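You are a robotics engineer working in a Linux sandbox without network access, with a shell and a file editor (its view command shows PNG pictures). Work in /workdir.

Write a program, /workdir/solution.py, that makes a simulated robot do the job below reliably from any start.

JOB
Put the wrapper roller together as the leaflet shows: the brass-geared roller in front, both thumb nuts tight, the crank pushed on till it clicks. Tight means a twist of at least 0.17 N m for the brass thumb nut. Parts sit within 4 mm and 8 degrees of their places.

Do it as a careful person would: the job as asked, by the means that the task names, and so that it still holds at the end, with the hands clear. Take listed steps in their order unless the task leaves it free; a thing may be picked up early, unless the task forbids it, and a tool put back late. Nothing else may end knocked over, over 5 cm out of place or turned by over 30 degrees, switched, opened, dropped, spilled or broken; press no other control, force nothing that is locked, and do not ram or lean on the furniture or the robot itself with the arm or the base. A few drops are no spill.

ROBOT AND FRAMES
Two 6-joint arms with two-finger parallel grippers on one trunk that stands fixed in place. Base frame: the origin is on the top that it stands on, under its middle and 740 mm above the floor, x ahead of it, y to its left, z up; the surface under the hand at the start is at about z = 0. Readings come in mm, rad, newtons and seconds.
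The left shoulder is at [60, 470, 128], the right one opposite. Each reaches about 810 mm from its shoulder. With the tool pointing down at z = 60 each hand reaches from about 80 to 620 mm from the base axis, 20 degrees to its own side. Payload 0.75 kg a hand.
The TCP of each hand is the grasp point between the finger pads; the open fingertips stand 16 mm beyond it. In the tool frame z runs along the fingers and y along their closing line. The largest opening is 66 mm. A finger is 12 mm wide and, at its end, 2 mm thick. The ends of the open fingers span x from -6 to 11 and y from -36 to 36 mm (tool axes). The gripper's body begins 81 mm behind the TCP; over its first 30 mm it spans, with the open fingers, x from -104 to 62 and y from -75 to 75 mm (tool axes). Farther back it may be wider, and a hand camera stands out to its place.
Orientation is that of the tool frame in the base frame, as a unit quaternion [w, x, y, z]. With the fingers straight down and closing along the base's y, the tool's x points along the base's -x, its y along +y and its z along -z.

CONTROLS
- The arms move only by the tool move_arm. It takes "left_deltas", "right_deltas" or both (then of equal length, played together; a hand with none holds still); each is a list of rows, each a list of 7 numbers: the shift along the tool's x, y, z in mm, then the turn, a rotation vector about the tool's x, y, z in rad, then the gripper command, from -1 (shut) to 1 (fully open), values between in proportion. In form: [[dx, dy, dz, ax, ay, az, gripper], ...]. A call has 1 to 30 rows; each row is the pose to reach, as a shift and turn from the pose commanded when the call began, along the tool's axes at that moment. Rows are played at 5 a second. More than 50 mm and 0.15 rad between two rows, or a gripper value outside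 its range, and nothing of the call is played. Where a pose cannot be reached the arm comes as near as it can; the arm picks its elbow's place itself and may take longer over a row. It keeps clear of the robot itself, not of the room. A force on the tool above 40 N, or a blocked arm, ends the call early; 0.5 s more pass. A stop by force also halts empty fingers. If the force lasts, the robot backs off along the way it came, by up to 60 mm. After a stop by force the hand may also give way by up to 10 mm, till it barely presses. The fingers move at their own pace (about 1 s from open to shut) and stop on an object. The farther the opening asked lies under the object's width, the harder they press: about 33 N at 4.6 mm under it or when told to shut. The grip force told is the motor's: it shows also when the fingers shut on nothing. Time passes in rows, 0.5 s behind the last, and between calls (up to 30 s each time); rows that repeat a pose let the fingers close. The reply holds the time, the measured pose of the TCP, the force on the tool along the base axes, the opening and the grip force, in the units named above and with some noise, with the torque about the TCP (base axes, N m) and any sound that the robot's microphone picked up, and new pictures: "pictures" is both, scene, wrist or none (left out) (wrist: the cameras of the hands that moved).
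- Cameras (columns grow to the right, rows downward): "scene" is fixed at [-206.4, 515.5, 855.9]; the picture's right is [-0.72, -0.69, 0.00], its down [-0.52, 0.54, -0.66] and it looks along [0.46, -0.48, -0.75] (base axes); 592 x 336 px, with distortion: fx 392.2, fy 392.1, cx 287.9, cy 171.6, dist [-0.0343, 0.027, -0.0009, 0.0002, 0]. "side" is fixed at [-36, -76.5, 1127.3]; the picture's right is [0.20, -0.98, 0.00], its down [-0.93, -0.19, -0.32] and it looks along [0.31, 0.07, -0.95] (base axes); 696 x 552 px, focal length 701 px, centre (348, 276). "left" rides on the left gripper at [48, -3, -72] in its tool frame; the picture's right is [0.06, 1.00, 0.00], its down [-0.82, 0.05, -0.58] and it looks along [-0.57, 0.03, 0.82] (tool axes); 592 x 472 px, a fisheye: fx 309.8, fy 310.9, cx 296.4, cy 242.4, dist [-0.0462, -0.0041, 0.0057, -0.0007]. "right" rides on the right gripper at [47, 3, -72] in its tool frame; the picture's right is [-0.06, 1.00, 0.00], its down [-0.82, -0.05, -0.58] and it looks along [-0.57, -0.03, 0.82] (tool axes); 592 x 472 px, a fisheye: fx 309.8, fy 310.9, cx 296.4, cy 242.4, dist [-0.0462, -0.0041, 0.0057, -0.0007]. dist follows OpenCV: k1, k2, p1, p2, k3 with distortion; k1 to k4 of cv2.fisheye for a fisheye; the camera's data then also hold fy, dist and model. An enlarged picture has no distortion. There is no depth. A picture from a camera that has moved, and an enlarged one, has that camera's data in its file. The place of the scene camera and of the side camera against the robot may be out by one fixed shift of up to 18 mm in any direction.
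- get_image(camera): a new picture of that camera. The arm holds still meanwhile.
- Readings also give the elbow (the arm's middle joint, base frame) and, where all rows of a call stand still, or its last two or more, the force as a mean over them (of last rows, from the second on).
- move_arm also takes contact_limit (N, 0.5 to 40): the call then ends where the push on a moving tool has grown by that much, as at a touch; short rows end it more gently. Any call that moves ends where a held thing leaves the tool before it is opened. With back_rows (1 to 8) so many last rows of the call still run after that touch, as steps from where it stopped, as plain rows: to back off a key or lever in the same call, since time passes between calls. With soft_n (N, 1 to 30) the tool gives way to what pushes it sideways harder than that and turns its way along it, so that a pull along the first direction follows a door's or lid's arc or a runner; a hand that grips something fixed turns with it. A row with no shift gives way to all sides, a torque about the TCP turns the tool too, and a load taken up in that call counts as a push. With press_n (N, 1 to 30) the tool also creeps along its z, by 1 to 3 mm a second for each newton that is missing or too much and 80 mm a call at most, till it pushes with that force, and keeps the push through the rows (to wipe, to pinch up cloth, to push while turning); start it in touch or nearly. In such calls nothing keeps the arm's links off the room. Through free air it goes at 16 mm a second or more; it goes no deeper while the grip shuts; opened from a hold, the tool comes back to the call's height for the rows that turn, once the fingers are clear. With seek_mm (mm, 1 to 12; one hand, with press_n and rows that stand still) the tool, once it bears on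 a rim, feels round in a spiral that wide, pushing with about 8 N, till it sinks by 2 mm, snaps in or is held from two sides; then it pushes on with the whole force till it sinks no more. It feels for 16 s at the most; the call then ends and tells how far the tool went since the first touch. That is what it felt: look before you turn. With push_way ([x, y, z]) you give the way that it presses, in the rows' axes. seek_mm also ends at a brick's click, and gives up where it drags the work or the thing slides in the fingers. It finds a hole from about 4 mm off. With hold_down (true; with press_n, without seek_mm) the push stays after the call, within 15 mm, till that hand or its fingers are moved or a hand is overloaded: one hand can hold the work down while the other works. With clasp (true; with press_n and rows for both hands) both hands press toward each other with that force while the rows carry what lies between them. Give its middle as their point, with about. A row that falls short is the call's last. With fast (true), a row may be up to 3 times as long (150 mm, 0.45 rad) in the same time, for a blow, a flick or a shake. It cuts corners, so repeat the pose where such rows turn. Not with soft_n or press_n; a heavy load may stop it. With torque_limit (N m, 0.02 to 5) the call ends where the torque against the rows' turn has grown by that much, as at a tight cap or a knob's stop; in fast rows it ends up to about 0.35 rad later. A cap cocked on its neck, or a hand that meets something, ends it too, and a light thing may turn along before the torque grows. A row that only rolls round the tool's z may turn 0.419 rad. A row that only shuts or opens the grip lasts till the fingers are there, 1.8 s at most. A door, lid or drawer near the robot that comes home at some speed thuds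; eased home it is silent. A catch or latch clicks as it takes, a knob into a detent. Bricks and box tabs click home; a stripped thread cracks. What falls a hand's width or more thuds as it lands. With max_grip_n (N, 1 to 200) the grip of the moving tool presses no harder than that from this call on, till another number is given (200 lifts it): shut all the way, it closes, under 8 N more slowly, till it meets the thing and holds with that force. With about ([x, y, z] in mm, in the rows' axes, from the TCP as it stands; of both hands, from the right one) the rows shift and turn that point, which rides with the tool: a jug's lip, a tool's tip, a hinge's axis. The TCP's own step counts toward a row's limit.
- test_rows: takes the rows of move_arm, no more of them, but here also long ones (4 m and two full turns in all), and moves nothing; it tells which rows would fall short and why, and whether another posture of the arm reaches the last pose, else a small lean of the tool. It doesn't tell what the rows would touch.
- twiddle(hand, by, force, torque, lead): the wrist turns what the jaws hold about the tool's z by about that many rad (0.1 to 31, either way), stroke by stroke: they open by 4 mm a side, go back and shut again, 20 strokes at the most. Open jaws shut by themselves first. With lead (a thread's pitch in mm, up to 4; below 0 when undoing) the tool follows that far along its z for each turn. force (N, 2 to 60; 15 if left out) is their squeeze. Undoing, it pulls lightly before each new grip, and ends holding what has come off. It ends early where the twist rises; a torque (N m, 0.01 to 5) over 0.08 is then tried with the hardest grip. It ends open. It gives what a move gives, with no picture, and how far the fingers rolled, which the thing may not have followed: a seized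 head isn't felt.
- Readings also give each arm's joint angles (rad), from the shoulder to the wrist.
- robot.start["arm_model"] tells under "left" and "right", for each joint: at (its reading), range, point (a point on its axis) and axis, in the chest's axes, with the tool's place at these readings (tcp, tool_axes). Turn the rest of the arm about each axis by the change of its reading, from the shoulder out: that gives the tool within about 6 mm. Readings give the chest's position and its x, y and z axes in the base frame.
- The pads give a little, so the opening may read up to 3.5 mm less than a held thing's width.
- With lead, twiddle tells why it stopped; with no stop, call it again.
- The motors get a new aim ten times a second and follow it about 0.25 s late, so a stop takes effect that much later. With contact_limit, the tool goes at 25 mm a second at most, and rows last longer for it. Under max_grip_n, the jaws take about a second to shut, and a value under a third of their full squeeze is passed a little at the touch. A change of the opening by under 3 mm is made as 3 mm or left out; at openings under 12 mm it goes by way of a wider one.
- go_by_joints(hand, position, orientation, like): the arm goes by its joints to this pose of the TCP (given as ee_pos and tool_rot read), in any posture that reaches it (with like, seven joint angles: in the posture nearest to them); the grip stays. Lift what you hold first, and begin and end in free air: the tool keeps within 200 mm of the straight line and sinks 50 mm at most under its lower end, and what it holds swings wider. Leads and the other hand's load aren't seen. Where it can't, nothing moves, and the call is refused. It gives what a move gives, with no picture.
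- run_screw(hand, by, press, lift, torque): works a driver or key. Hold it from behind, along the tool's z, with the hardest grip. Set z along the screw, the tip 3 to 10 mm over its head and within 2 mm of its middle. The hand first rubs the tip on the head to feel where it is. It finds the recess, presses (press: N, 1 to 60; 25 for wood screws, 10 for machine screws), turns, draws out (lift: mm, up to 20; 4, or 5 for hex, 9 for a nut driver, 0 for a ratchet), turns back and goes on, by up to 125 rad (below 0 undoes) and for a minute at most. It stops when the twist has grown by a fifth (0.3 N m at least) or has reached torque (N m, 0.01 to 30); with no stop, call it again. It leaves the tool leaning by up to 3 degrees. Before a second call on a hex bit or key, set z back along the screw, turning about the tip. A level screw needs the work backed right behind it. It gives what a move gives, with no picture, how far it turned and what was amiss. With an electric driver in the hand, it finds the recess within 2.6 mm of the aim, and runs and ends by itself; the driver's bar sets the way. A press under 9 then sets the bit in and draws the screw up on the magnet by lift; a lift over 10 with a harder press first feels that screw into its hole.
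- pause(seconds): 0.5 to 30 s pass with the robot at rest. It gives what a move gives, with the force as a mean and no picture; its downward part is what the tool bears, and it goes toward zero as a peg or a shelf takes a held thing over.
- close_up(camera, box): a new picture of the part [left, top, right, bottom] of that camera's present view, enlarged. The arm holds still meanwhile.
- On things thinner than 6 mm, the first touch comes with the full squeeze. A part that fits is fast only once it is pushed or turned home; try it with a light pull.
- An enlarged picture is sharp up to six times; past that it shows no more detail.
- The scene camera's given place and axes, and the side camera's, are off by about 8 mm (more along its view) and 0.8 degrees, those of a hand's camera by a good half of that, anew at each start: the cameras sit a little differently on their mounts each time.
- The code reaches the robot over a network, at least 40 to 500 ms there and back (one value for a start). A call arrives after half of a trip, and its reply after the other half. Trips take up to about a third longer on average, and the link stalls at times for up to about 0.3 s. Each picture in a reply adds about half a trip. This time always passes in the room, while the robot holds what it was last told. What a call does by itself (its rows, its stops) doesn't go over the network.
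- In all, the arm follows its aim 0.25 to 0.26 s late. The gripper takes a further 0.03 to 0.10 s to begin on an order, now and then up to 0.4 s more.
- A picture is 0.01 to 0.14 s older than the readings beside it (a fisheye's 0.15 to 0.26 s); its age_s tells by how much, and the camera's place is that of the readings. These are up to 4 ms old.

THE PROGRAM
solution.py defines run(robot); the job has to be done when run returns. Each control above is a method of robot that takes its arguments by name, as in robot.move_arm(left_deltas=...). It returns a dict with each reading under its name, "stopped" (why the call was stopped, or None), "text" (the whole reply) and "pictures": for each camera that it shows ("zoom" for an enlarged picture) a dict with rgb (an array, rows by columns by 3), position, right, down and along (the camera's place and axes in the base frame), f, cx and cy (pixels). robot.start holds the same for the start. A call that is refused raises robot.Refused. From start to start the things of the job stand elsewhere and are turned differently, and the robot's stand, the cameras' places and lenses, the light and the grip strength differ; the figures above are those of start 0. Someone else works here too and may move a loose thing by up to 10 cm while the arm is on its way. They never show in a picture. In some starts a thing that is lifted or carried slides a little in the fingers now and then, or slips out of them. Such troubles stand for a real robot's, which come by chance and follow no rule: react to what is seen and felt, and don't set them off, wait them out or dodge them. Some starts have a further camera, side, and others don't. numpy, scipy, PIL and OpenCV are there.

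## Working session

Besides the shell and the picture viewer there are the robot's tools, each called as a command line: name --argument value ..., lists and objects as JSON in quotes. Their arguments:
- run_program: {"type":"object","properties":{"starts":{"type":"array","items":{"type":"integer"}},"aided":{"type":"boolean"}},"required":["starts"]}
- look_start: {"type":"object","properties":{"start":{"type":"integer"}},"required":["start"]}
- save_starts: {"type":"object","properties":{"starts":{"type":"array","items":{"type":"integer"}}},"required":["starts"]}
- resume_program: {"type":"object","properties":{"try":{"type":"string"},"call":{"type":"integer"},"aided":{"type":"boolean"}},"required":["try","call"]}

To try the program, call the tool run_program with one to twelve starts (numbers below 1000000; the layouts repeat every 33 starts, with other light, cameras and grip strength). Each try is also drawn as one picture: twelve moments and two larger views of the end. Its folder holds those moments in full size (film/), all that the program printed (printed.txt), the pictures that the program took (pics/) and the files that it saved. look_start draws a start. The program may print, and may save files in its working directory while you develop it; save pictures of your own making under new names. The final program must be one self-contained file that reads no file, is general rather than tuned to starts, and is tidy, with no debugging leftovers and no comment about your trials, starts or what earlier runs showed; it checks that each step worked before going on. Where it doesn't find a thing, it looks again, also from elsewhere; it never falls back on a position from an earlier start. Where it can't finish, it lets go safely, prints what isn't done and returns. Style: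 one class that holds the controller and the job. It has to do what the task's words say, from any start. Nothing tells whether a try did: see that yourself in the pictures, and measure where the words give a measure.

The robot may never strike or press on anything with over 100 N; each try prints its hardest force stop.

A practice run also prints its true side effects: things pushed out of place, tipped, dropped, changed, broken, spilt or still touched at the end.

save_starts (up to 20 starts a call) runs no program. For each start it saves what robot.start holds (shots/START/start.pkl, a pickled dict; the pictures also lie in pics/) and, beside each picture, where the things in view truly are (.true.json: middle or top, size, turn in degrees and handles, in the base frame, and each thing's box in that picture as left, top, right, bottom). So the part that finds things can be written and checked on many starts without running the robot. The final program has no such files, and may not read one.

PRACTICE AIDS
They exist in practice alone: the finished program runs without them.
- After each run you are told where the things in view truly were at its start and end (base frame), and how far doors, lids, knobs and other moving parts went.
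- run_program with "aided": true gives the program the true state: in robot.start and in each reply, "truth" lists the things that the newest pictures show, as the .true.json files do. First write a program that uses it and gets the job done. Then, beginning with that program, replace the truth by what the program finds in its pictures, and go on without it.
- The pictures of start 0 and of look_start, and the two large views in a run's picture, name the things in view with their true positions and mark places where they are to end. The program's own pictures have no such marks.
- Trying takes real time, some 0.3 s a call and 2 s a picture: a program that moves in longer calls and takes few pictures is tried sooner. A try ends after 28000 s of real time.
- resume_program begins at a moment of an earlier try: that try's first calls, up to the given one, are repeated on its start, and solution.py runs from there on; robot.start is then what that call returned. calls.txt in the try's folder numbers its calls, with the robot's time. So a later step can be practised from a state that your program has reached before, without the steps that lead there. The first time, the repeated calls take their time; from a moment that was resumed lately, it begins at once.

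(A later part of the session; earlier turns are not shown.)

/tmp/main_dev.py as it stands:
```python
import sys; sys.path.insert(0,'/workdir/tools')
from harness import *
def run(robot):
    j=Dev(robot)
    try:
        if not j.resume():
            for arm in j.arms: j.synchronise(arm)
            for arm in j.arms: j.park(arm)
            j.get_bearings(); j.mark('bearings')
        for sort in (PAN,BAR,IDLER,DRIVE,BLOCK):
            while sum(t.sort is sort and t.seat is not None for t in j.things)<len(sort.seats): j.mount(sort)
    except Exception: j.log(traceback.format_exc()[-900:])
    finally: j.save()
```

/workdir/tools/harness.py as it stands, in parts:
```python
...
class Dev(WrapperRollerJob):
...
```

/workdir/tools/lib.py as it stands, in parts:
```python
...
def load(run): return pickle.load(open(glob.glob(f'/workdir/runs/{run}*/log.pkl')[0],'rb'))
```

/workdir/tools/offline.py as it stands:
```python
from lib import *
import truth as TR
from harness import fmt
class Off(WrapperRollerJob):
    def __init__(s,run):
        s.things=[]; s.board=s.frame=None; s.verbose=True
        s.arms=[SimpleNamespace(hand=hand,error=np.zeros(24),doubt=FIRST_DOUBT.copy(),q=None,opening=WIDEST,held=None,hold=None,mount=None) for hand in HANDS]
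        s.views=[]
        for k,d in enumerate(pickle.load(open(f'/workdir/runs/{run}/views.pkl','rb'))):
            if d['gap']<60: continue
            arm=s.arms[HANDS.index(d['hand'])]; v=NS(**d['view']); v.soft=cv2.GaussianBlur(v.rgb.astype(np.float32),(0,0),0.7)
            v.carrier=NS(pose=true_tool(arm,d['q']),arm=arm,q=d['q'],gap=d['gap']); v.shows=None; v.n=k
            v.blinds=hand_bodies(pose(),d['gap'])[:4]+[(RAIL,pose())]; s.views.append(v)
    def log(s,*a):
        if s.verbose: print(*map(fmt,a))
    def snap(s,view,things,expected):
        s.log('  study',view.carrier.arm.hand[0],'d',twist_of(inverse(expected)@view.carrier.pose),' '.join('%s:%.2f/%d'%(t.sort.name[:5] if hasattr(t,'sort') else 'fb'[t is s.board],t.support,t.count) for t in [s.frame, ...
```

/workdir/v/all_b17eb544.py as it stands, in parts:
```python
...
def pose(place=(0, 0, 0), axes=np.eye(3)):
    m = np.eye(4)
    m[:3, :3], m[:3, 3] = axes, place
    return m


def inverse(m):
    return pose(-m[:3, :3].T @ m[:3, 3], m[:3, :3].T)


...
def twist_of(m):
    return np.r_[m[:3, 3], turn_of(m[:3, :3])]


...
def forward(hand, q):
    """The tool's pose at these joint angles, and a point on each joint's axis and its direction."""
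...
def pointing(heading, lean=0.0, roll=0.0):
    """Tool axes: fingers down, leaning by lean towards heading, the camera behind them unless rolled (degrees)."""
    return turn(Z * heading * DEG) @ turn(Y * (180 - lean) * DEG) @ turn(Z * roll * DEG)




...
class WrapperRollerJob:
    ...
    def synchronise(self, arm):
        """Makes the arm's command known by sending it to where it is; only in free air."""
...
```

```bash
cd /workdir && sed -n 236,447p src/g_handle.py
```

```text
            if not self.inspect(thing, self.arms if watched else [arm]):
                self.forget(thing)
        elif thing.sort is CRANK:
            thing.seat = target.seat
        else:
            self.confirm(thing, target.seat, arm, watched)

    def in_seat(self, thing, seat, arms):
        """Whether pictures show a part in a seat about as well as anywhere near it; leaves it where they show it best."""
        views, sort = self.look(*arms), thing.sort
        self.study(views, learn=False)
        place, way = self.frame.pose @ seat, self.frame.pose[:3, :3] @ unit(sort.route[-1])
        self.refit(views, thing, [moved(place, way * rise) for rise in (0, 6, 12, 20, 28)], spread(3, 4), good=1)
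        free, free_pose = thing.support, thing.pose
        self.refit(views, thing, [place], SEAT_DOUBT, reaches=(8, 5, 3))
        self.log('  left at', sort.name, 'free', free, inverse(self.frame.pose) @ free_pose, 'seat', thing.support, thing.count, inverse(self.frame.pose) @ thing.pose, self.true(sort.name))  # DEV
        if thing.support < free - 0.12 or not seated(sort, place, thing.pose):
            thing.support, thing.pose = free, free_pose
        self.study(views, [thing], [belief(thing, thing.pose, spread(0.2, 0.1))], (3,))
        return thing.support > 0.5 and seated(sort, place, thing.pose)

    def confirm(self, thing, seat, arm, watched):
        """Looks, if need be from two heights, whether a part that was let go is in its seat, and notes that."""
        arms = [arm, self.other(arm)] if watched else [arm]
        thing.seat = None
        if not self.in_seat(thing, seat, arms):
            self.follow(arm, [self.raised(arm, arm.q, 60)], 0.6)
            if not self.in_seat(thing, seat, arms):
                if thing.support < 0.5:
                    self.forget(thing)
                raise RuntimeError(f'the {thing.sort.name} is not in its seat')
        thing.seat = inverse(self.frame.pose) @ thing.pose

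    # ------------------------------------------------------------ the nuts

    def wrench(self, seat):
        """The hand for turning a nut down into a seat, and its pose on the frame: as upright as the reach allows, wound back."""
        middle = apply(self.frame.pose @ seat, 11 * Z)
        for lean, arm in itertools.product(range(12), self.arms[::1 if middle[1] > 0 else -1]):
            x, y, _ = middle - SHOULDER[arm.hand]
            tool = pose(middle, pointing(np.arctan2(y, x) / DEG, lean)) @ pose(-9 * Z)
            q = readings_for(arm, tool)
            if q is not None and readings_for(arm, tool @ pose(-Z * 18)) is not None:
                q[5] = -SIGN[arm.hand] * WOUND_BACK
                return arm, inverse(self.frame.pose) @ true_tool(arm, q)
        raise RuntimeError('no hand reaches the nut')

    def tighten(self, nut):
        """Turns a nut down in long strokes till it is snug; it is tight once it then stands a short stroke with a proof twist."""
        stud = min(NUT.seats, key=lambda seat: np.linalg.norm(seat[:3, 3] - nut.seat[:3, 3]))
        seat = moved(stud, -Z * THREAD)
        arm, hold = self.wrench(seat)
        self.park(self.other(arm))
        arm.opening = 46
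        self.travel(arm, self.reach(arm, self.frame.pose @ hold @ pose(-Z * 14)))
        self.study(self.look(arm))
        snug, proofs = False, itertools.chain(PROOFS, itertools.repeat(PROOFS[-1]))
        for stroke in range(20):
            tool = self.frame.pose @ hold @ pose(axes=turn(Z * 0.12 * (stroke % 3)))
            self.roll(arm, SIGN[arm.hand] * (self.reach(arm, tool)[5] - arm.goal[5]))
            if apart(self.tool(arm), tool) > 2.5:
                self.settle(arm, tool, tool[:3, 2], 1.0, tries=4)
                self.relax(arm)
            self.set_fingers(arm, 0)
            if abs(arm.gap - 22) < 3 and snug:
                nut.tight, snug = self.roll(arm, 0.6, 0.12, torque_limit=next(proofs)), False
            elif abs(arm.gap - 22) < 3:
                snug = self.roll(arm, STROKE, 0.25, torque_limit=SNUG)
            astray = abs(arm.gap - 22) > 3 or apart(self.tool(arm), tool, 0) > 7
            self.set_fingers(arm, 40)
            if nut.tight or astray:
                break
        self.frame.covariance = self.frame.covariance + FRAME_DOUBT
        self.follow(arm, [self.raised(arm, arm.q, 15), self.raised(arm, arm.q, 50)], 0.4)
        self.set_fingers(arm, WIDEST)
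        if not nut.tight:
            raise RuntimeError('a nut did not get tight')
        nut.tight = False
        self.confirm(nut, seat, arm, False)
        nut.tight = True

    # ------------------------------------------------------------ the crank

    def pusher(self, hub, gap):
        """The tool's pose with the fingertips square on to the end of the crank's hub, so far from it."""
        axes = self.frame.pose[:3, :3]
        tips = pose(apply(hub, -HUB_LENGTH * Y) - gap * axes[:, 1], axes @ pointing(90, 90, 90))
        return tips @ pose((-PAD_X, 0, -FINGER_TIP))

    def watch_crank(self, crank, arm):
        """Looks how the crank hangs on the shaft; it swings down and creeps out a little as long as it is loose."""
        views, seat = self.look(arm), self.frame.pose @ CRANK.seats[0]
        self.study(views, learn=False)
        starts = [seat @ hanging for hanging in HANGING[::-1 if self.clicked else 1]]
        starts += [between(seat, self.frame.pose @ crank.seat, share) for share in (0.25, 0.5, 0.75, 1)]
        self.refit(views, crank, starts, spread((1.5, 4, 1.5), (5, 12, 4)))
        x, y, z = apply(inverse(seat) @ crank.pose, -10 * Y)
        self.log('  crank', crank.support, inverse(seat) @ crank.pose, self.clicked, self.true('crank'))  # DEV
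        if crank.support < 0.5 or np.hypot(x, z) > 6 or y < -29:
            self.forget(crank)
            raise RuntimeError('the crank is not on the shaft')
        crank.seat = inverse(self.frame.pose) @ crank.pose
        self.study(views, [crank], [belief(crank, crank.pose, spread(1, 1))], (3,))

    def press_home(self, crank):
        """Pushes the crank along the shaft with the fingertips till it clicks, and looks whether it stays there."""
        arm, way = self.arms[1], self.frame.pose[:3, 1]
        self.park(self.other(arm))
        arm.opening = 44
        crank.pose = self.frame.pose @ CRANK.seats[0] @ HANGING[0]
        self.travel(arm, self.reach(arm, self.pusher(crank.pose, 25)), 8)
        self.watch_crank(crank, arm)
        if not self.clicked:
            arm.way_out = [self.tool(arm)]
            self.set_fingers(arm, 9)
            self.settle(arm, self.pusher(crank.pose, 8), way, 0.7)
            self.advance(arm, self.pusher(self.frame.pose @ CRANK.seats[0], 3), np.inf, 4, 3)
            self.push(arm, self.pusher(self.frame.pose @ CRANK.seats[0], 0), way, 36)
            self.frame.covariance = self.frame.covariance + FRAME_DOUBT
            self.line(arm, arm.way_out.pop(), 0.3)
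            self.set_fingers(arm, 44)
            self.watch_crank(crank, arm)
        crank.tight = self.clicked and crank.seat[1, 3] > CRANK.seats[0][1, 3] - 5.5
        if not crank.tight:
            self.clicked = False
            raise RuntimeError('the crank did not click home')

    # ------------------------------------------------------------ the job

    def recover(self):
        """After a step that failed: takes note of what has left the fingers and gets the hands into free air."""
        self.frame.covariance = self.frame.covariance + FRAME_DOUBT
        for arm in self.arms:
            if arm.held and arm.gap < 0.7:
                arm.held.pose = self.tool(arm) @ arm.hold
                self.forget(arm.held)
                arm.held = None
            way_out, arm.way_out = arm.way_out, []
            if not way_out and not arm.held and self.room_for(arm, arm.q, self.obstacles()) < 5:
                way_out = [self.tool(arm) @ pose(-Z * BACK)]
            for tool in way_out:
                if readings_for(arm, tool) is not None:
                    self.line(arm, tool, 0.3)
            for _ in range(5):
                if self.room_for(arm, arm.q, self.obstacles()) < 3:
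                    self.follow(arm, [self.raised(arm, arm.q, 25)], 0.3)

    def unfastened(self):
        """The nuts and the crank that are on their studs or shaft but not yet fast there."""
        return [thing for thing in self.things if thing.sort in (NUT, CRANK) and thing.seat is not None and not thing.tight]

    def done(self, sort):
        seats_taken = sum(thing.sort is sort and thing.seat is not None for thing in self.things)
        return seats_taken == len(sort.seats) and not any(thing.sort is sort for thing in self.unfastened())

    def next_step(self, sort):
        arm = next((arm for arm in self.arms if arm.held), None)
        self.mark('step ' + sort.name)  # DEV
        if arm:
            self.deliver(arm)
        elif self.unfastened():
            (self.tighten if sort is NUT else self.press_home)(self.unfastened()[0])
        else:
            self.take(self.locate(sort))

    def mount(self, sort):
        """Gets all parts of a sort into their seats, going on from however things stand after a mishap."""
        troubles, shaken = [], False
        for _ in range(4 * PATIENCE):
            if self.done(sort) or len(troubles) > PATIENCE:
                break
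            try:
                if shaken:
                    shaken = False
                    self.recover()
                self.next_step(sort)
            except RuntimeError as error:
                self.log('TROUBLE', error)  # DEV
                troubles, shaken = troubles + [error], True
        if not self.done(sort):
            raise RuntimeError(troubles[-1] if troubles else f'the {sort.name} did not get to its seat')

    def withdraw(self):
        """Puts down what a hand still holds and takes both hands away from the work."""
        for arm in self.arms * 2:
            try:
                self.recover()
                if arm.held:
                    arm.tries = PATIENCE
                    self.deliver(arm)
                self.park(arm)
            except RuntimeError as error:
                print('While withdrawing:', error)

    def run(self):
        try:
            for arm in self.arms:
                self.synchronise(arm)
            for arm in self.arms:
                self.park(arm)
            self.get_bearings()
            for sort in LEAFLET_ORDER:
                self.mount(sort)
        except RuntimeError as error:
            print('Stopped:', error)
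        self.withdraw()
        undone = [sort.name for sort in LEAFLET_ORDER if not self.done(sort)]
        print('Not done: ' + ', '.join(undone) if undone else 'The wrapper roller is put together.')


def run(robot):
    WrapperRollerJob(robot).run()
```

```bash
cd /workdir && cat src/c_vision.py src/c_wsearch.py
```

```text
# ---------------------------------------------------------------- pictures

def ramp(value, low, high):
    return np.clip((value - low) / (high - low), 0, 1)


def likeness(colour, rgb):
    """How well pixels suit a part's colour, from 0 to 1."""
    r, g, b = np.moveaxis(np.asarray(rgb, np.float32), -1, 0)
    top = np.maximum(np.maximum(r, g), b)
    if colour == 'red':
        return ramp((r - np.maximum(g, b)) / (r + 12), 0.17, 0.33) * ramp((g - b) / (r + 12), 0.36, 0.22)
    if colour == 'blue':
        return ramp((b - r) / (b + 12), 0.27, 0.42) * ramp((b - g) / (b + 12), 0.05, 0.15)
    if colour == 'yellow':
        return ramp((np.minimum(r, g) - b) / (top + 12), 0.27, 0.42)
    if colour == 'green':
        return ramp((g - np.maximum(r, b)) / (g + 12), 0.05, 0.13) * ramp(b / (g + 1), 0.3, 0.45)
    if colour == 'pale':
        return ramp((top - np.minimum(np.minimum(r, g), b)) / (top + 12), 0.33, 0.2)
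    if colour == 'dark':
        return ramp(top, 90, 55) * ramp(top - np.minimum(np.minimum(r, g), b), 30, 15)
    return np.ones_like(r)


def pixels(view, points):
    """Where points in the camera's own axes show in its picture."""
    x, y, z = np.moveaxis(points, -1, 0)
    k = view.dist
    if view.model == 'fisheye':
        radius = np.hypot(x, y) + 1e-9
        angle = np.arctan2(radius, z)
        scale = angle * np.polyval([k[3], k[2], k[1], k[0], 1], np.minimum(angle, 1.6) ** 2) / radius
        x, y = x * scale, y * scale
    else:
        x, y = x / np.maximum(z, 1e-3), y / np.maximum(z, 1e-3)
        if view.model == 'radial':
            rr = np.minimum(x * x + y * y, 2)
            scale = np.polyval([k[4], k[1], k[0], 1], rr)
            x, y = (x * scale + 2 * k[2] * x * y + k[3] * (rr + 2 * x * x),
                    y * scale + 2 * k[3] * x * y + k[2] * (rr + 2 * y * y))
    return np.stack([view.f * x + view.cx - 0.5, view.fy * y + view.cy - 0.5], axis=-1)


def in_picture(view, spots, margin=2):
    rows, columns = view.rgb.shape[:2]
    inside = np.all((spots > margin) & (spots < np.array([columns, rows]) - 1 - margin), axis=-1)
    if view.model == 'fisheye':
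        inside &= np.hypot(spots[..., 0] - view.cx, spots[..., 1] - view.cy) < 1.02 * view.f
    return inside


def sample(image, spots):
    spots = np.clip(spots, -1e4, 1e4).astype(np.float32)
    return cv2.remap(image, spots[..., 0], spots[..., 1], cv2.INTER_LINEAR, borderMode=cv2.BORDER_REPLICATE)


def camera_in(picture):
    axes = np.c_[picture['right'], picture['down'], picture['along']]
    return pose(picture['position'], Rotation.from_matrix(axes).as_matrix())


def make_view(picture, carrier, mount=np.eye(4), blinds=()):
    """A picture from a camera that sits at mount on carrier; blinds are (shape, pose on the carrier) pairs."""
    rgb = np.asarray(picture['rgb'])
    return SimpleNamespace(rgb=rgb, soft=cv2.GaussianBlur(rgb.astype(np.float32), (0, 0), 0.7), f=picture['f'],
                           fy=picture.get('fy', picture['f']), cx=picture['cx'], cy=picture['cy'],
                           model=picture.get('model'), dist=picture.get('dist'), carrier=carrier, mount=mount,
                           blinds=blinds, shows=None)


def camera_of(view):
    return view.carrier.pose @ view.mount


def hit_distance(view, rays, things, blinds=True):
    """How far each ray from the camera gets before it meets one of the things or the camera's own hand."""
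    eye = camera_of(view)[:3, 3]
    placed = [(thing.form, thing.pose) for thing in things]
    placed += [(form, view.carrier.pose @ place) for form, place in view.blinds if blinds]
    distance = np.full(len(rays), np.inf)
    for form, place in placed:
        distance = np.minimum(distance, first_hit(form, apply(inverse(place), eye), rays @ place[:3, :3]))
    return distance


def visible_edges(view, thing, others, spacing):
    """The edge points of a thing that a view should show, about spacing pixels apart."""
    form, camera = thing.form, camera_of(view)
    eye = apply(inverse(thing.pose), camera[:3, 3])
    distance = np.linalg.norm(form.points - eye, axis=1)
    rays = (form.points - eye) / distance[:, None]
    front_one, front_two = np.sum(form.one * rays, axis=1) < 0, np.sum(form.two * rays, axis=1) < 0
    outline = front_one != front_two
    across = np.cross(rays, form.along)
    seen_length = np.linalg.norm(across, axis=1) * form.length * view.f / distance
    keep = np.where(form.smooth, outline, front_one | front_two) & (form.rank * spacing < seen_length)
    across = unit(across) * np.where(np.sum(across * (form.one + form.two), axis=1) < 0, -1, 1)[:, None]
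    rays, across = rays @ thing.pose[:3, :3].T, across @ thing.pose[:3, :3].T
    keep[keep] = in_picture(view, pixels(view, rays[keep] @ camera[:3, :3]))
    keep[keep] = hit_distance(view, rays[keep], [thing] + others) > distance[keep] - 0.6
    index = np.flatnonzero(keep)
    beside = unit(rays[index] + across[index] * 3 / view.f)
    free = outline[index] & np.isinf(hit_distance(view, beside, [thing], blinds=False))
    return SimpleNamespace(view=view, thing=thing, index=index, rays=rays[index], across=across[index],
                           distance=distance[index], free=free)


def find_edges(edges, reach):
    """Adds to each edge point the best few steps in colour within reach pixels across it."""
    view, axes = edges.view, camera_of(edges.view)[:3, :3]
    offsets = np.arange(-reach - 3, reach + 4.0)
    rays = (edges.rays[:, None] + edges.across[:, None] * offsets[:, None] / view.f) @ axes
    sideways = (np.cross(edges.rays, edges.across) @ axes)[:, None] * 1.2 / view.f
    spots = pixels(view, rays)
    colours = (sample(view.soft, spots) + sample(view.soft, pixels(view, rays + sideways))
               + sample(view.soft, pixels(view, rays - sideways))) / 3
    change = colours[:, 2:] - colours[:, :-2]
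    grey = change.mean(axis=2, keepdims=True)
    change = np.sqrt(grey[..., 0] ** 2 + 3 * np.sum((change - grey) ** 2, axis=2))
    before, here, after = change[:, 1:-3], change[:, 2:-2], change[:, 3:-1]
    contrast = here / (2.5 + 0.04 * colours[:, 3:-3].mean(axis=2))
    weight = ramp(contrast, 0.6, 3) * (here >= before) * (here > after) * in_picture(view, spots[:, 3:-3])
    colour = edges.thing.form.colour
    like = likeness(colour or 'pale', colours)
    inner, outer = np.maximum(like[:, 1:-5], like[:, :-6]), np.minimum(like[:, 5:-1], like[:, 6:])
    if colour in (None, 'pale'):
        weight *= (inner if colour else 1) * (1 - 0.6 * outer)
    else:
        weight *= inner * np.where(edges.free[:, None], 1 - 0.9 * outer, 0.6)
    fine = 0.5 * (before - after) / np.minimum(before - 2 * here + after, -1e-6)
    best = np.argsort(-weight * (1 - 0.3 * np.abs(offsets[3:-3]) / reach), axis=1)[:, :5]
    edges.weight = np.take_along_axis(weight, best, axis=1)
    edges.offset = np.take_along_axis(offsets[3:-3] + np.clip(fine, -0.5, 0.5), best, axis=1)


def edge_slopes(edges, holder):
    """How far each edge point moves across itself, in pixels, as if it rode on a holder that takes a small step."""
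    points = camera_of(edges.view)[:3, 3] + edges.rays * edges.distance[:, None]
    across = edges.across @ holder.pose[:3, :3]
    lever = np.cross(apply(inverse(holder.pose), points), across)
    return np.c_[across, lever] * (edges.view.f / edges.distance)[:, None]


def belief(holder, mean, covariance, base=None):
    """What is known of a pose beforehand; with base, of the pose as seen from that other holder."""
    return SimpleNamespace(holder=holder, mean=mean, weight=np.linalg.inv(covariance), base=base)


def fit(views, things, beliefs, reaches=(12, 5, 3), screens=(), spacing=5):
    """Moves every holder that has a belief till the things' edges lie on those in the pictures.

    Leaves with each holder its covariance and what the pictures alone tell of it, and with each thing
    its support and its detail: the shares of its outline and of its other edges that were found. The long flanks of
    a roller mirror their surroundings and count for little."""
    holders = list({id(b.holder): b.holder for b in beliefs}.values())
    slot = {id(h): slice(6 * k, 6 * k + 6) for k, h in enumerate(holders)}
    size = 6 * len(holders)
    for reach in reaches:
        known, pull = np.zeros((size, size)), np.zeros(size)
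        for b in beliefs:
            seen = b.holder.pose if b.base is None else inverse(b.base.pose) @ b.holder.pose
            slope = np.zeros((6, size))
            slope[:, slot[id(b.holder)]] = np.eye(6)
            if id(b.base) in slot:
                slope[:, slot[id(b.base)]] = -adjoint(inverse(seen))
            known += slope.T @ b.weight @ slope
            pull -= slope.T @ b.weight @ twist_of(inverse(b.mean) @ seen)
        sets = []
        for view, thing in ((view, thing) for view in views for thing in view.shows or things):
            others = [other for other in (*(view.shows or things), *screens) if other is not thing]
            edges = visible_edges(view, thing, others, spacing)
            if len(edges.index):
                find_edges(edges, reach)
                edges.slope = np.zeros((len(edges.index), size))
                for holder, sign in ((thing, 1), (view.carrier, -1)):
                    if id(holder) in slot:
                        edges.slope[:, slot[id(holder)]] += sign * edge_slopes(edges, holder)
                edges.noise = np.hypot(0.5, 0.25 * view.f / edges.distance)
                sets.append(edges)
        change, told = np.linalg.solve(known, pull), np.zeros((size, size))
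        if sets:
            slope, offset, weight, noise = (np.concatenate([getattr(e, name) for e in sets])
                                            for name in ('slope', 'offset', 'weight', 'noise'))
            change = np.zeros(size)
            for blur in np.geomspace(reach / 2, max(reach / 8, 0.5), 10):
                width = np.hypot(blur, noise)
                vote = weight * np.exp(-0.5 * ((offset - (slope @ change)[:, None]) / width[:, None]) ** 2)
                vote /= vote.sum(axis=1, keepdims=True) + 0.15
                firmness = 0.25 / (noise ** 2 + 0.2 * blur ** 2)
                told = (slope.T * vote.sum(axis=1) * firmness) @ slope
                change = np.linalg.solve(known + told, pull + slope.T @ ((vote * offset).sum(axis=1) * firmness))
        for holder in holders:
            holder.pose = holder.pose @ step(change[slot[id(holder)]])
    covariance = np.linalg.inv(known + told)
    for holder in holders:
        holder.covariance = covariance[slot[id(holder)], slot[id(holder)]]
    for thing in things:
        outline, worth, inner = [], [], []
        for e in sets:
            if e.thing is thing:
                miss = np.abs(e.offset - (e.slope @ change)[:, None]) / (1 + e.noise[:, None])
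                e.found = np.max((miss < 1) * np.minimum(1, 3 * e.weight), axis=1)
                outline += list(e.found[e.free])
                worth += list(thing.form.worth[e.index[e.free]])
                inner += list(e.found[~e.free])
        thing.count, thing.support = len(outline), np.dot(outline, worth) / (sum(worth) + 3)
        thing.detail = (sum(inner) + 3) / (len(inner) + 4)
    return sets




# ---------------------------------------------------------------- searching the table for a part

CELL, LEVEL, BEARINGS = 2.5, 4.0, 8


def ground(board, points, margin=0):
    """Height of the table or the board under points, as if the board were larger by margin."""
    inside = apply(inverse(board.pose), points)[..., :2]
    return BOARD_TOP * np.all((inside > BOARD.low[:2] - margin) & (inside < BOARD.high[:2] + margin), axis=-1)


def free_range(view, screens):
    """For every fourth pixel of a fisheye picture, how far one sees before the hand or a screen is in the way."""
    rows, columns = view.rgb.shape[:2]
    x, y = np.meshgrid((np.arange(0, columns, 4) + 0.5 - view.cx) / view.f, (np.arange(0, rows, 4) + 0.5 - view.cy) / view.fy)
    angles = np.linspace(0, 1.55, 60)
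    radius = np.hypot(x, y) + 1e-9
    angle = np.interp(radius, angles * np.polyval([*view.dist[3::-1], 1], angles ** 2), angles)
    rays = np.dstack([x * np.sin(angle) / radius, y * np.sin(angle) / radius, np.cos(angle)]).reshape(-1, 3)
    distance = hit_distance(view, rays @ camera_of(view)[:3, :3].T, screens).reshape(x.shape)
    return cv2.erode(np.minimum(distance, 2000).astype(np.float32), np.ones((3, 3)))


def search_area(views, board, low, high, screens=()):
    """A grid on the table that the pictures get laid onto, level by level."""
    grid = np.stack(np.meshgrid(np.arange(low[0], high[0], CELL), np.arange(low[1], high[1], CELL), 0.0, indexing='ij'), -1)
    grid = grid[:, :, 0]
    grid[..., 2] = BOARD_TOP if board is None else cv2.blur(ground(board, grid), (17, 17))
    return SimpleNamespace(views=views, ranges=[free_range(view, screens) for view in views], grid=grid, layers={})


def layer(area, level):
    """Maps of one level over the grid: edges by their bearing, and colours; means over the pictures that see there."""
    if level not in area.layers:
        maps, total = {}, np.full(area.grid.shape[:2], 0.03, np.float32)
        for view, free in zip(area.views, area.ranges):
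            points = area.grid + Z * level * LEVEL
            local = apply(inverse(camera_of(view)), points)
            spots, distance = pixels(view, local), np.linalg.norm(local, axis=-1)
            steep = (camera_of(view)[2, 3] - points[..., 2]) / distance
            seen = in_picture(view, spots, 4) & (distance < sample(free, spots / 4))
            weight = (seen * ramp(steep, 0.5, 0.9) * (300 / np.maximum(distance, 200)) ** 2).astype(np.float32)
            flat = sample(view.soft, spots)
            grey = flat.mean(axis=2, keepdims=True)
            channels = np.dstack([grey, 1.7 * (flat - grey)])
            dx, dy = (cv2.Sobel(channels, cv2.CV_32F, *order) / 4 for order in ((0, 1), (1, 0)))
            cosine, sine = np.sum(dx * dx - dy * dy, axis=2), np.sum(2 * dx * dy, axis=2)
            energy = np.hypot(cosine, sine) + 1e-6
            strength = ramp(np.sqrt(energy) / (2.5 + 0.04 * grey[..., 0]), 0.7, 3.5)
            for k in range(BEARINGS):
                agree = (cosine * np.cos(2 * np.pi * k / BEARINGS) + sine * np.sin(2 * np.pi * k / BEARINGS)) / energy
                maps[k] = maps.get(k, 0.01) + weight * (strength * np.maximum(agree, 0) ** 3).astype(np.float32)
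            for colour in ('red', 'blue', 'yellow', 'pale', 'dark'):
                maps[colour] = maps.get(colour, 0.01) + weight * likeness(colour, flat)
            total += weight
        area.layers[level] = {key: np.pad((value / total * 250).astype(np.uint8), 70) for key, value in maps.items()}
    return area.layers[level]


def template(sort, rest):
    """What shows of a resting part from above: points on its upper edges with their bearings, and points by colour."""
    above = make_view(dict(rgb=np.zeros((400, 400, 3)), f=3000, cx=200, cy=200),
                      SimpleNamespace(pose=pose(3000 * Z, turn(np.pi * X))))
    edges = visible_edges(above, SimpleNamespace(form=sort.form, pose=rest), [], sort.form.radius / 12 + 2)
    upper = np.maximum(sort.form.one[edges.index] @ rest[2, :3], sort.form.two[edges.index] @ rest[2, :3]) > 0.05
    upper &= np.abs(sort.form.along[edges.index] @ rest[2, :3]) < 0.9
    lines = np.c_[apply(rest, sort.form.points[edges.index]), np.arctan2(edges.across[:, 1], edges.across[:, 0])][upper]
    corners = apply(rest, sort.form.corners)
    targets = np.random.default_rng(0).uniform(corners.min(axis=0), corners.max(axis=0), (1500, 3))
    eye = apply(inverse(rest), 3000 * Z)
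    rays = unit(apply(inverse(rest), targets) - eye)
    distance = first_hit(sort.form, eye, rays)
    hits = eye + rays[np.isfinite(distance)] * (distance[np.isfinite(distance), None] + 0.1)
    solid = np.maximum.reduceat(hits @ sort.form.planes[:, :3].T + sort.form.planes[:, 3], sort.form.starts, axis=1).argmin(axis=1)
    tint = np.array(sort.tints, object)[solid]
    return lines, {colour: hits[tint == colour][:24] for colour in set(tint) if colour}


def matches(area, sort):
    """The resting poses at which a part's edges and colours suit the maps best, as (score, pose) pairs."""
    rows, columns = area.grid.shape[:2]

    def mean_at(points, keys):
        total = np.zeros((rows, columns), np.uint16)
        for (x, y, z), key in zip(points, keys):
            i, j = 70 + round(x / CELL), 70 + round(y / CELL)
            total += layer(area, round(z / LEVEL))[key][i:i + rows, j:j + columns]
        return total.astype(np.float32) / (250 * len(points))

    found = []
    for rest in sort.rests:
        lines, tints = template(sort, rest)
        repeats = sum(abs((rest @ flip @ inverse(rest))[2, 2] - 1) < 1e-6 for flip in sort.alike)
        span = 2 * np.pi / repeats
        yaws = np.linspace(0, span, int(np.ceil(span * np.hypot(lines[:, 0], lines[:, 1]).max() / 5)), endpoint=False)
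        best, best_yaw = np.zeros((rows, columns), np.float32), np.zeros((rows, columns))
        for yaw in yaws:
            bearings = np.round((lines[:, 3] + yaw) * BEARINGS / np.pi).astype(int) % BEARINGS
            score = mean_at(lines[:, :3] @ turn(Z * yaw).T, bearings)
            for colour, points in tints.items():
                score *= np.sqrt(mean_at(apply(pose(axes=turn(Z * yaw)) @ rest, points), [colour] * len(points)))
            best_yaw[score > best] = yaw
            best = np.maximum(best, score)
        peaks = np.argwhere((best == cv2.dilate(best, np.ones((9, 9)))) & (best > 0.2))
        found += [(best[i, j], pose(area.grid[i, j], turn(Z * best_yaw[i, j])) @ rest) for i, j in peaks]
    return sorted(found, key=lambda match: -match[0])[:40]


def resting(sort, place, board):
    """The one or two ways in which a part comes to rest near place, the more level first, and their covariance."""
    centre = apply(place, sort.form.centre)
    ups = np.array([(rest @ flip)[2, :3] for rest in sort.rests for flip in sort.alike]) @ place[:3, :3].T
    up, found = ups[ups[:, 2].argmax()], {}
    for margin in (-3, 3):
        axes = turn(unit(np.cross(up, Z)) * np.arccos(min(up[2], 1))) @ place[:3, :3]
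        for _ in range(3):
            points = (sort.feet - sort.form.centre) @ axes.T
            height, a, b = linprog(X, -np.c_[np.ones(len(points)), points[:, :2]],
                                   points[:, 2] - ground(board, points + centre, margin),
                                   bounds=[(0, None), (-0.15, 0.15), (-0.15, 0.15)]).x
            axes = turn((b, -a, 0)) @ axes
        found[round(height)] = pose((*centre[:2], height), axes) @ pose(-sort.form.centre)
    to_part = adjoint(inverse(place) @ pose(centre))
    return sorted(found.values(), key=lambda one: -(one @ inverse(place))[2, :3] @ up), to_part @ spread((4, 4, 0.8), (1.2, 1.2, 6)) @ to_part.T


def overlaps(form, place, others):
    """Whether, seen from above, the inner part of a convex shape covers that of one of the others."""
    for other, there in others:
        for (one, here), (two, where) in itertools.permutations([(form, place), (other, there)]):
            points = apply(here, one.centre + np.vstack([(one.corners - one.centre) * share for share in (0, 0.35, 0.7)]))
            points[:, 2] = min(apply(where, two.centre)[2], apply(here, one.centre)[2] + 15)
            if depth_in(two, apply(inverse(where), points)).max() > 1:
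                return True
    return False


def tint_share(views, thing, screens=()):
    """How well the pictures show a part's colours where its upper side is thought to be."""
    centred = moved(thing.pose, -thing.pose[:3, 3])
    shares = []
    for colour, points in template(thing.sort, centred)[1].items():
        points, votes = apply(thing.pose, points), [np.array([0.5])]
        for view in views:
            local = apply(inverse(camera_of(view)), points)
            spots = pixels(view, local)
            reach = hit_distance(view, unit(local) @ camera_of(view)[:3, :3].T, [thing, *screens])
            seen = in_picture(view, spots) & (reach > np.linalg.norm(local, axis=1) - 1.5)
            votes.append(likeness(colour, sample(view.soft, spots[None])[0])[seen])
        shares.append(np.concatenate(votes).mean())
    return min(shares, default=1.0)
```

```bash
cd /workdir && ls runs | tail -15; cat tools/lg; cat tools/show.py; cat tools/frommark.py; cat tools/plantest.py; nproc; free -g | head -2
```

```text
033_start7
034_start7
035_start7
036_start1
036_start10
036_start11
036_start12
036_start13
036_start14
036_start15
036_start3
036_start4
036_start5
036_start6
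036_start9
#!/bin/bash
# lg RUN [from_call] [to_call] : compact log
awk -v a=${2:-30} -v b=${3:-99999} '($1+0>=a && $1+0<=b) || $1+0==0' /workdir/runs/$1*/log.txt | grep -v -e candidate -e MARK | cut -c1-${W:-190}
"""show.py run n1 n2 ... : overlays of the last study of those looks"""
import sys; sys.path.insert(0,'/workdir/tools')
from lib import *
def snapview(d,s):
    rgb=cv2.imread(f'{d}/look%04d.png'%s['n'])[...,::-1].copy()
    v=NS(**s['view']); v.rgb=rgb; v.soft=cv2.GaussianBlur(rgb.astype(np.float32),(0,0),0.7); v.carrier=NS(pose=s['carrier']); v.shows=None
    v.blinds=hand_bodies(pose(),s['gap'])[:4]+[(RAIL,pose())]
    if 'partner' in s: h,q,T,g=s['partner']; v.blinds+=[(f,inverse(s['carrier'])@p) for f,p in hand_bodies(T,g)+link_bodies(h,q)]
    K={k.name:k.form for k in LEAFLET_ORDER}
    th=[NS(form=K.get(n,FRAME if k==0 else BOARD),pose=p) for k,(n,p) in enumerate(s['things'])]
    return v,th,[NS(form=K[n],pose=p) for n,p in s['screens']]
if __name__=='__main__':
    d=glob.glob('/workdir/runs/%s*'%sys.argv[1])[0]; S=pickle.load(open(d+'/dev.pkl','rb'))['snaps']
    sc=float(os.environ.get('SC',1)); ims=[]
    for n in map(int,sys.argv[2:]):
        s=[x for x in S if x['n']==n][-1]; v,th,scr=snapview(d,s)
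        im=draw(v,th,sc,screens=scr); cv2.putText(im,str(n),(5,20),0,.7,(0,255,255),2); ims.append(im)
    montage(ims,'/workdir/v/m.png',min(len(ims),int(os.environ.get('COLS',3))),1)
"""job(run, n): a Dev job in the state of a mark, without a robot"""
import sys; sys.path.insert(0,'/workdir/tools')
from harness import *
def job(run,n):
    st=pickle.load(open(glob.glob('/workdir/runs/%s*/mark_%04d.pkl'%(run,n))[0],'rb'))
    s=Dev.__new__(Dev); s.robot=NS(n=n,time=0,truth=None); s.out=sys.stdout; s.snaps=[]; s.traces=[]; s.last_place=None
    K={k.name:k for k in LEAFLET_ORDER}
    s.things=[NS(**{'tight':False,'origin':t['pose'],**t,'sort':K[t['sort']],'form':K[t['sort']].form}) for t in st['things']]
    s.frame=NS(form=FRAME,pose=st['frame'],covariance=st['fcov'],support=0,count=0); s.board=NS(form=BOARD,pose=st['board'],support=0,count=0)
    s.arms=[NS(**{**a,'held':None if a['held'] is None else s.things[a['held']]}) for a in st['arms']]
    return s
from show import snapview
def survey_of(run):
    """job after bearings, and the survey views"""
    d=glob.glob('/workdir/runs/%s*'%run)[0]; n=int(sorted(glob.glob(d+'/mark_*.pkl'))[0][-8:-4]); s=job(run,n)
    S={x['n']:x for x in pickle.load(open(d+'/dev.pkl','rb'))['snaps'] if x['n']<=n}
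    return s,[snapview(d,x)[0] for x in S.values()]
import sys; sys.path.insert(0,'/workdir/tools')
from offline import *
def world(s):
    j=Off.__new__(Off); j.things=[]; j.verbose=False
    j.arms=[NS(hand=hand,error=np.zeros(24),q=None,opening=WIDEST,held=None,hold=None) for hand in HANDS]
    T=TR.things(s); fr=[t for t in T if 'frame' in t['name']][0]
    o=np.array(fr['centre'])-(0,14,77); j.frame=NS(form=FRAME,pose=pose(o)); j.board=NS(form=BOARD,pose=pose(o))
    K={'pan':PAN,'bar':BAR,'drive':DRIVE,'idler':IDLER,'block':BLOCK,'nut':NUT,'guard':GUARD,'hopper':HOPPER,'crank':CRANK}
    for t in T:
        k=[v for n,v in K.items() if n in t['name'].split()]
        if not k: continue
        k=k[0]; R=turn(Z*(t['yaw']+90)*DEG)
        if k in(DRIVE,IDLER): R=np.eye(3)
        elif k is CRANK: R=turn(-Y*90*DEG)
        elif t['tilt']>60: R=R@turn((Y if k is BAR else X)*90*DEG)
        P=pose(np.array(t['centre'])-R@k.form.centre,R)
        j.things.append(NS(sort=k,form=k.form,pose=P,seat=None,tilt=t['tilt']))
    return j
if __name__=='__main__':
  for s in map(int,sys.argv[1:]):
    j=world(s); out=[]; t0=time.time()
    for sort in LEAFLET_ORDER:
        for th in [t for t in j.things if t.sort is sort]:
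            txt=sort.name[:4]+':'
            for leg in range(3):
                th.origin=th.pose; p=j.plan(th,functools.partial(j.choose,th))
                if not p: txt+='FAIL'; break
                tl=p.leave.target.place@p.hold.tool
                txt+='%s%.1f/%d%s '%(p.arm.hand[0],p.cost,np.degrees(np.arccos(-tl[2,2])),'d%d'%p.leave.drop if p.leave.drop else '')
                th.pose=p.leave.target.place; th.seat=p.leave.target.seat
                if th.seat is not None: break
            if th.seat is None: th.seat=j.seat_targets(sort)[0].seat; th.pose=j.frame.pose@th.seat
            out.append(txt.strip())
    print(s,j.frame.pose[:2,3].astype(int),' | '.join(out),'%.0fs'%(time.time()-t0),flush=True)
2
               total        used        free      shared  buff/cache   available
Mem:               3           0           2           0           0           3
```

```bash
cd /workdir && W=220 tools/lg 036_start4 30 75 | head -50
```

```text
  34   64   study l34 [-0.3 0.0 -0.2 0.0 -0.0 -0.0] f:0.00/0 b:0.67/12
  34   64   study l34 [-0.3 0.0 -0.2 0.0 -0.0 -0.0] f:0.00/0 b:0.71/11 pan:0.96/94
  34   64   seen [1.0 3.9 -0.5 -1.5 0.0 0.6]
  35   66 ODD move_arm ["left hand out of reach, approached as far as the arm can: row 3 (row 3: the arm would meet the robot's body; short by 5.0 mm and 0.017 rad)"] [('left hand out of reach, approached as far as the a
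  36   67 ODD move_arm ["left hand out of reach, approached as far as the arm can: row 4 (row 4: the arm would meet the robot's body; short by 6.0 mm and 0.017 rad)"] [('left hand out of reach, approached as far as the a
  41   74 TROUBLE the fingers did not get round the pan
  48   88   study l45 [-0.1 -0.2 -0.1 -0.1 0.2 0.1] f:0.94/79 b:0.69/134
  48   88   study l48 [-0.1 0.6 0.0 -0.1 -0.1 -0.0] f:0.85/24 b:0.69/130
  48   88 PLAN pan [258.2 385.5 5.1 -2.2 -0.2 19.1] left 1.38 open 26 to [412.2 -1.2 20.7 0.0 0.0 0.3] 3 16
  51   96   study l51 [0.0 -0.0 -0.0 -0.0 -0.0 0.0] f:0.00/0 b:0.81/23
  51   96   study l51 [-0.0 -0.0 0.0 -0.0 0.0 0.0] f:0.00/0 b:0.84/22 pan:0.97/101
  51   96   seen [-0.4 3.1 1.3 0.2 -1.9 -0.1]
  58  106 TROUBLE the fingers did not get round the pan
  65  120   study l62 [-0.3 -0.2 -0.0 -0.0 0.1 0.0] f:0.94/78 b:0.68/133
  65  120   study l65 [-0.2 0.6 -0.3 0.1 -0.0 0.1] f:0.85/24 b:0.69/130
  65  120 PLAN pan [258.0 385.5 5.2 -2.0 0.1 19.2] left 1.41 open 26 to [412.5 -1.1 20.7 0.0 0.0 0.2] 3 16
  68  128   study l68 [-0.2 -0.1 -0.1 0.0 -0.0 -0.0] f:0.00/0 b:0.83/21
  68  128   study l68 [-0.2 -0.1 -0.0 0.0 -0.0 -0.0] f:0.00/0 b:0.83/21 pan:0.97/102
  68  128   seen [-0.2 3.3 1.7 -0.2 -2.8 -0.3]
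  75  138 TROUBLE the fingers did not get round the pan
```

```bash
cd /workdir && grep -n "ODD" runs/036_start4/log.txt | head -3 | cut -c1-700; grep -h "ODD" runs/036_*/log.txt | grep -o "row [0-9]*: [^;]*" | sed 's/row [0-9]*: //' | sort | uniq -c; sed -n 30,45p runs/036_start4/calls.txt | cut -c1-200
```

```text
87:  35   66 ODD move_arm ["left hand out of reach, approached as far as the arm can: row 3 (row 3: the arm would meet the robot's body; short by 5.0 mm and 0.017 rad)"] [('left hand out of reach, approached as far as the arm can', "row 3 (row 3: the arm would meet the robot's body; short by 5.0 mm and 0.017 rad)")]
88:  36   67 ODD move_arm ["left hand out of reach, approached as far as the arm can: row 4 (row 4: the arm would meet the robot's body; short by 6.0 mm and 0.017 rad)"] [('left hand out of reach, approached as far as the arm can', "row 4 (row 4: the arm would meet the robot's body; short by 6.0 mm and 0.017 rad)")]
      4 the arm would meet the robot's body
30 56.0 s move_arm
31 61.3 s move_arm
32 63.0 s move_arm
33 64.1 s pause
34 64.3 s get_image
35 65.7 s move_arm
36 67.1 s move_arm
37 68.6 s move_arm
38 70.0 s move_arm
39 71.5 s move_arm
40 73.0 s move_arm
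41 74.4 s move_arm
42 79.9 s move_arm
43 82.6 s move_arm
44 83.8 s pause
45 83.9 s get_image
```

```bash
cd /workdir && grep "PLAN\|step " runs/036_start4/log.txt | head -12 | cut -c1-200; python3 - <<'E'
import sys; sys.path.insert(0,'tools')
from frommark import *
S=pickle.load(open('runs/036_start4/dev.pkl','rb'))['traces']
for t in S:
    if 30<=t['n']<=42: print(t['n'],t['hand'],np.round(t['goal'],3),np.round((t['q']-t['goal'])*1000), np.round(forward(t['hand'],t['q'])[0][:3,3]),np.round(forward(t['hand'],t['q'])[0][:3,:3],2).T.tolist(),t['force'])
E
```

```text
  29   38 MARK step pan
  29   38 PLAN pan [257.6 386.8 6.8 -1.0 -2.3 18.6] left 1.34 open 26 to [411.5 1.1 20.7 0.0 0.0 0.2] 3 16
  41   74 MARK step pan
  48   88 PLAN pan [258.2 385.5 5.1 -2.2 -0.2 19.1] left 1.38 open 26 to [412.2 -1.2 20.7 0.0 0.0 0.3] 3 16
  58  106 MARK step pan
  65  120 PLAN pan [258.0 385.5 5.2 -2.0 0.1 19.2] left 1.41 open 26 to [412.5 -1.1 20.7 0.0 0.0 0.2] 3 16
  76  140 MARK step pan
  83  153 PLAN pan [258.2 385.6 5.1 -2.3 -0.1 19.1] left 1.40 open 26 to [412.3 -1.5 20.7 0.0 0.0 0.2] 3 16
  93  172 MARK step pan
 100  185 PLAN pan [258.1 385.5 5.2 -2.0 0.0 19.2] left 1.43 open 26 to [412.4 -1.3 20.7 0.0 0.0 0.2] 3 16
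 111  206 MARK step pan
 118  219 PLAN pan [258.1 385.5 5.0 -2.4 0.1 19.2] left 1.41 open 26 to [412.3 -1.5 20.7 0.0 0.0 0.2] 3 16
30 right [ 0.09 -0.41  1.84 -0.    1.72  0.09] [ 10. -12.  -2.   5.   1.   4.] [ 288. -447.  274.] [[-1.0, -0.01, -0.01], [-0.01, 1.0, 0.01], [0.01, 0.01, -1.0]] [4.2, 0.0, 3.1]
32 left [ 0.47 -0.57  2.69 -0.    0.95  2.31] [ -4.   0.  -3.  -0.   8. -11.] [200. 400.  56.] [[0.26, -0.96, 0.04], [-0.96, -0.27, -0.05], [0.06, -0.03, -1.0]] [-0.6, -2.0, 1.8]
35 left [ 0.41 -0.57  2.73  0.03  0.9   2.25] [  7. -24. -17.  -9.  24.  10.] [203. 403.  56.] [[0.28, -0.96, 0.08], [-0.96, -0.28, -0.07], [0.09, -0.06, -0.99]] [2.5, -4.0, 1.3]
36 left [ 0.41 -0.57  2.73  0.03  0.9   2.25] [ -7. -30. -10. -13.   2.  -5.] [206. 404.  55.] [[0.27, -0.96, 0.09], [-0.96, -0.28, -0.09], [0.11, -0.06, -0.99]] [-0.6, -0.4, 3.8]
37 left [ 0.41 -0.57  2.73  0.03  0.9   2.25] [ -5. -39. -11.  -9.  11.  -5.] [205. 404.  57.] [[0.27, -0.96, 0.09], [-0.96, -0.28, -0.08], [0.11, -0.07, -0.99]] [1.1, 1.4, 2.8]
38 left [ 0.41 -0.57  2.73  0.03  0.9   2.25] [-11. -40. -11.  -7.  10. -10.] [206. 405.  57.] [[0.27, -0.96, 0.09], [-0.96, -0.28, -0.09], [0.11, -0.07, -0.99]] [1.1, 2.4, 3.3]
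39 left [ 0.41 -0.57  2.73  0.03  0.9   2.25] [  0. -31. -15. -13.   8.   0.] [206. 403.  57.] [[0.27, -0.96, 0.09], [-0.96, -0.28, -0.09], [0.11, -0.06, -0.99]] [1.0, 1.3, 1.5]
40 left [ 0.41 -0.57  2.73  0.03  0.9   2.25] [ -8. -34. -15.  -5.  10. -14.] [207. 403.  57.] [[0.27, -0.96, 0.09], [-0.96, -0.28, -0.08], [0.11, -0.07, -0.99]] [0.3, -1.2, 2.0]
41 left [ 0.41 -0.57  2.73  0.03  0.9   2.25] [ -8. -36. -17.  -8.  19.  -7.] [206. 404.  58.] [[0.27, -0.96, 0.09], [-0.96, -0.28, -0.08], [0.1, -0.06, -0.99]] [0.3, 1.2, 2.5]
```

```bash
cd /workdir && cat tools/main_dev.py && cat > solution.py <<'E'
import sys; sys.path.insert(0,'/workdir/tools')
from harness import *
def run(robot):
    j=Dev(robot); arm=j.arms[0]
    j.synchronise(arm)
    out=[]
    for z,lean,roll in itertools.product((15,70,150),(-30,0,30),range(-150,151,30)):
        rs=np.arange(330,60,-10.); hd=-40
        d=np.array([np.cos(hd*DEG),np.sin(hd*DEG),0])
        poses=[pose(SHOULDER['left']*(1,1,0)+d*r+Z*z,pointing(hd,lean,roll)) for r in rs]
        rows=[[*twist_of(inverse(arm.aim)@p).tolist(),1.0] for p in poses]
        try: r=robot.test_rows(left_deltas=rows); t=r['text']
        except robot.Refused as e: t='REF '+str(e)
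        out.append((z,lean,roll,rs,poses,t))
    pickle.dump(out,open('body.pkl','wb')); print(out[0][-1][:600])
E
```

```text
import sys; sys.path.insert(0,'/workdir/tools')
from harness import *
def run(robot): Dev(robot).go()
```

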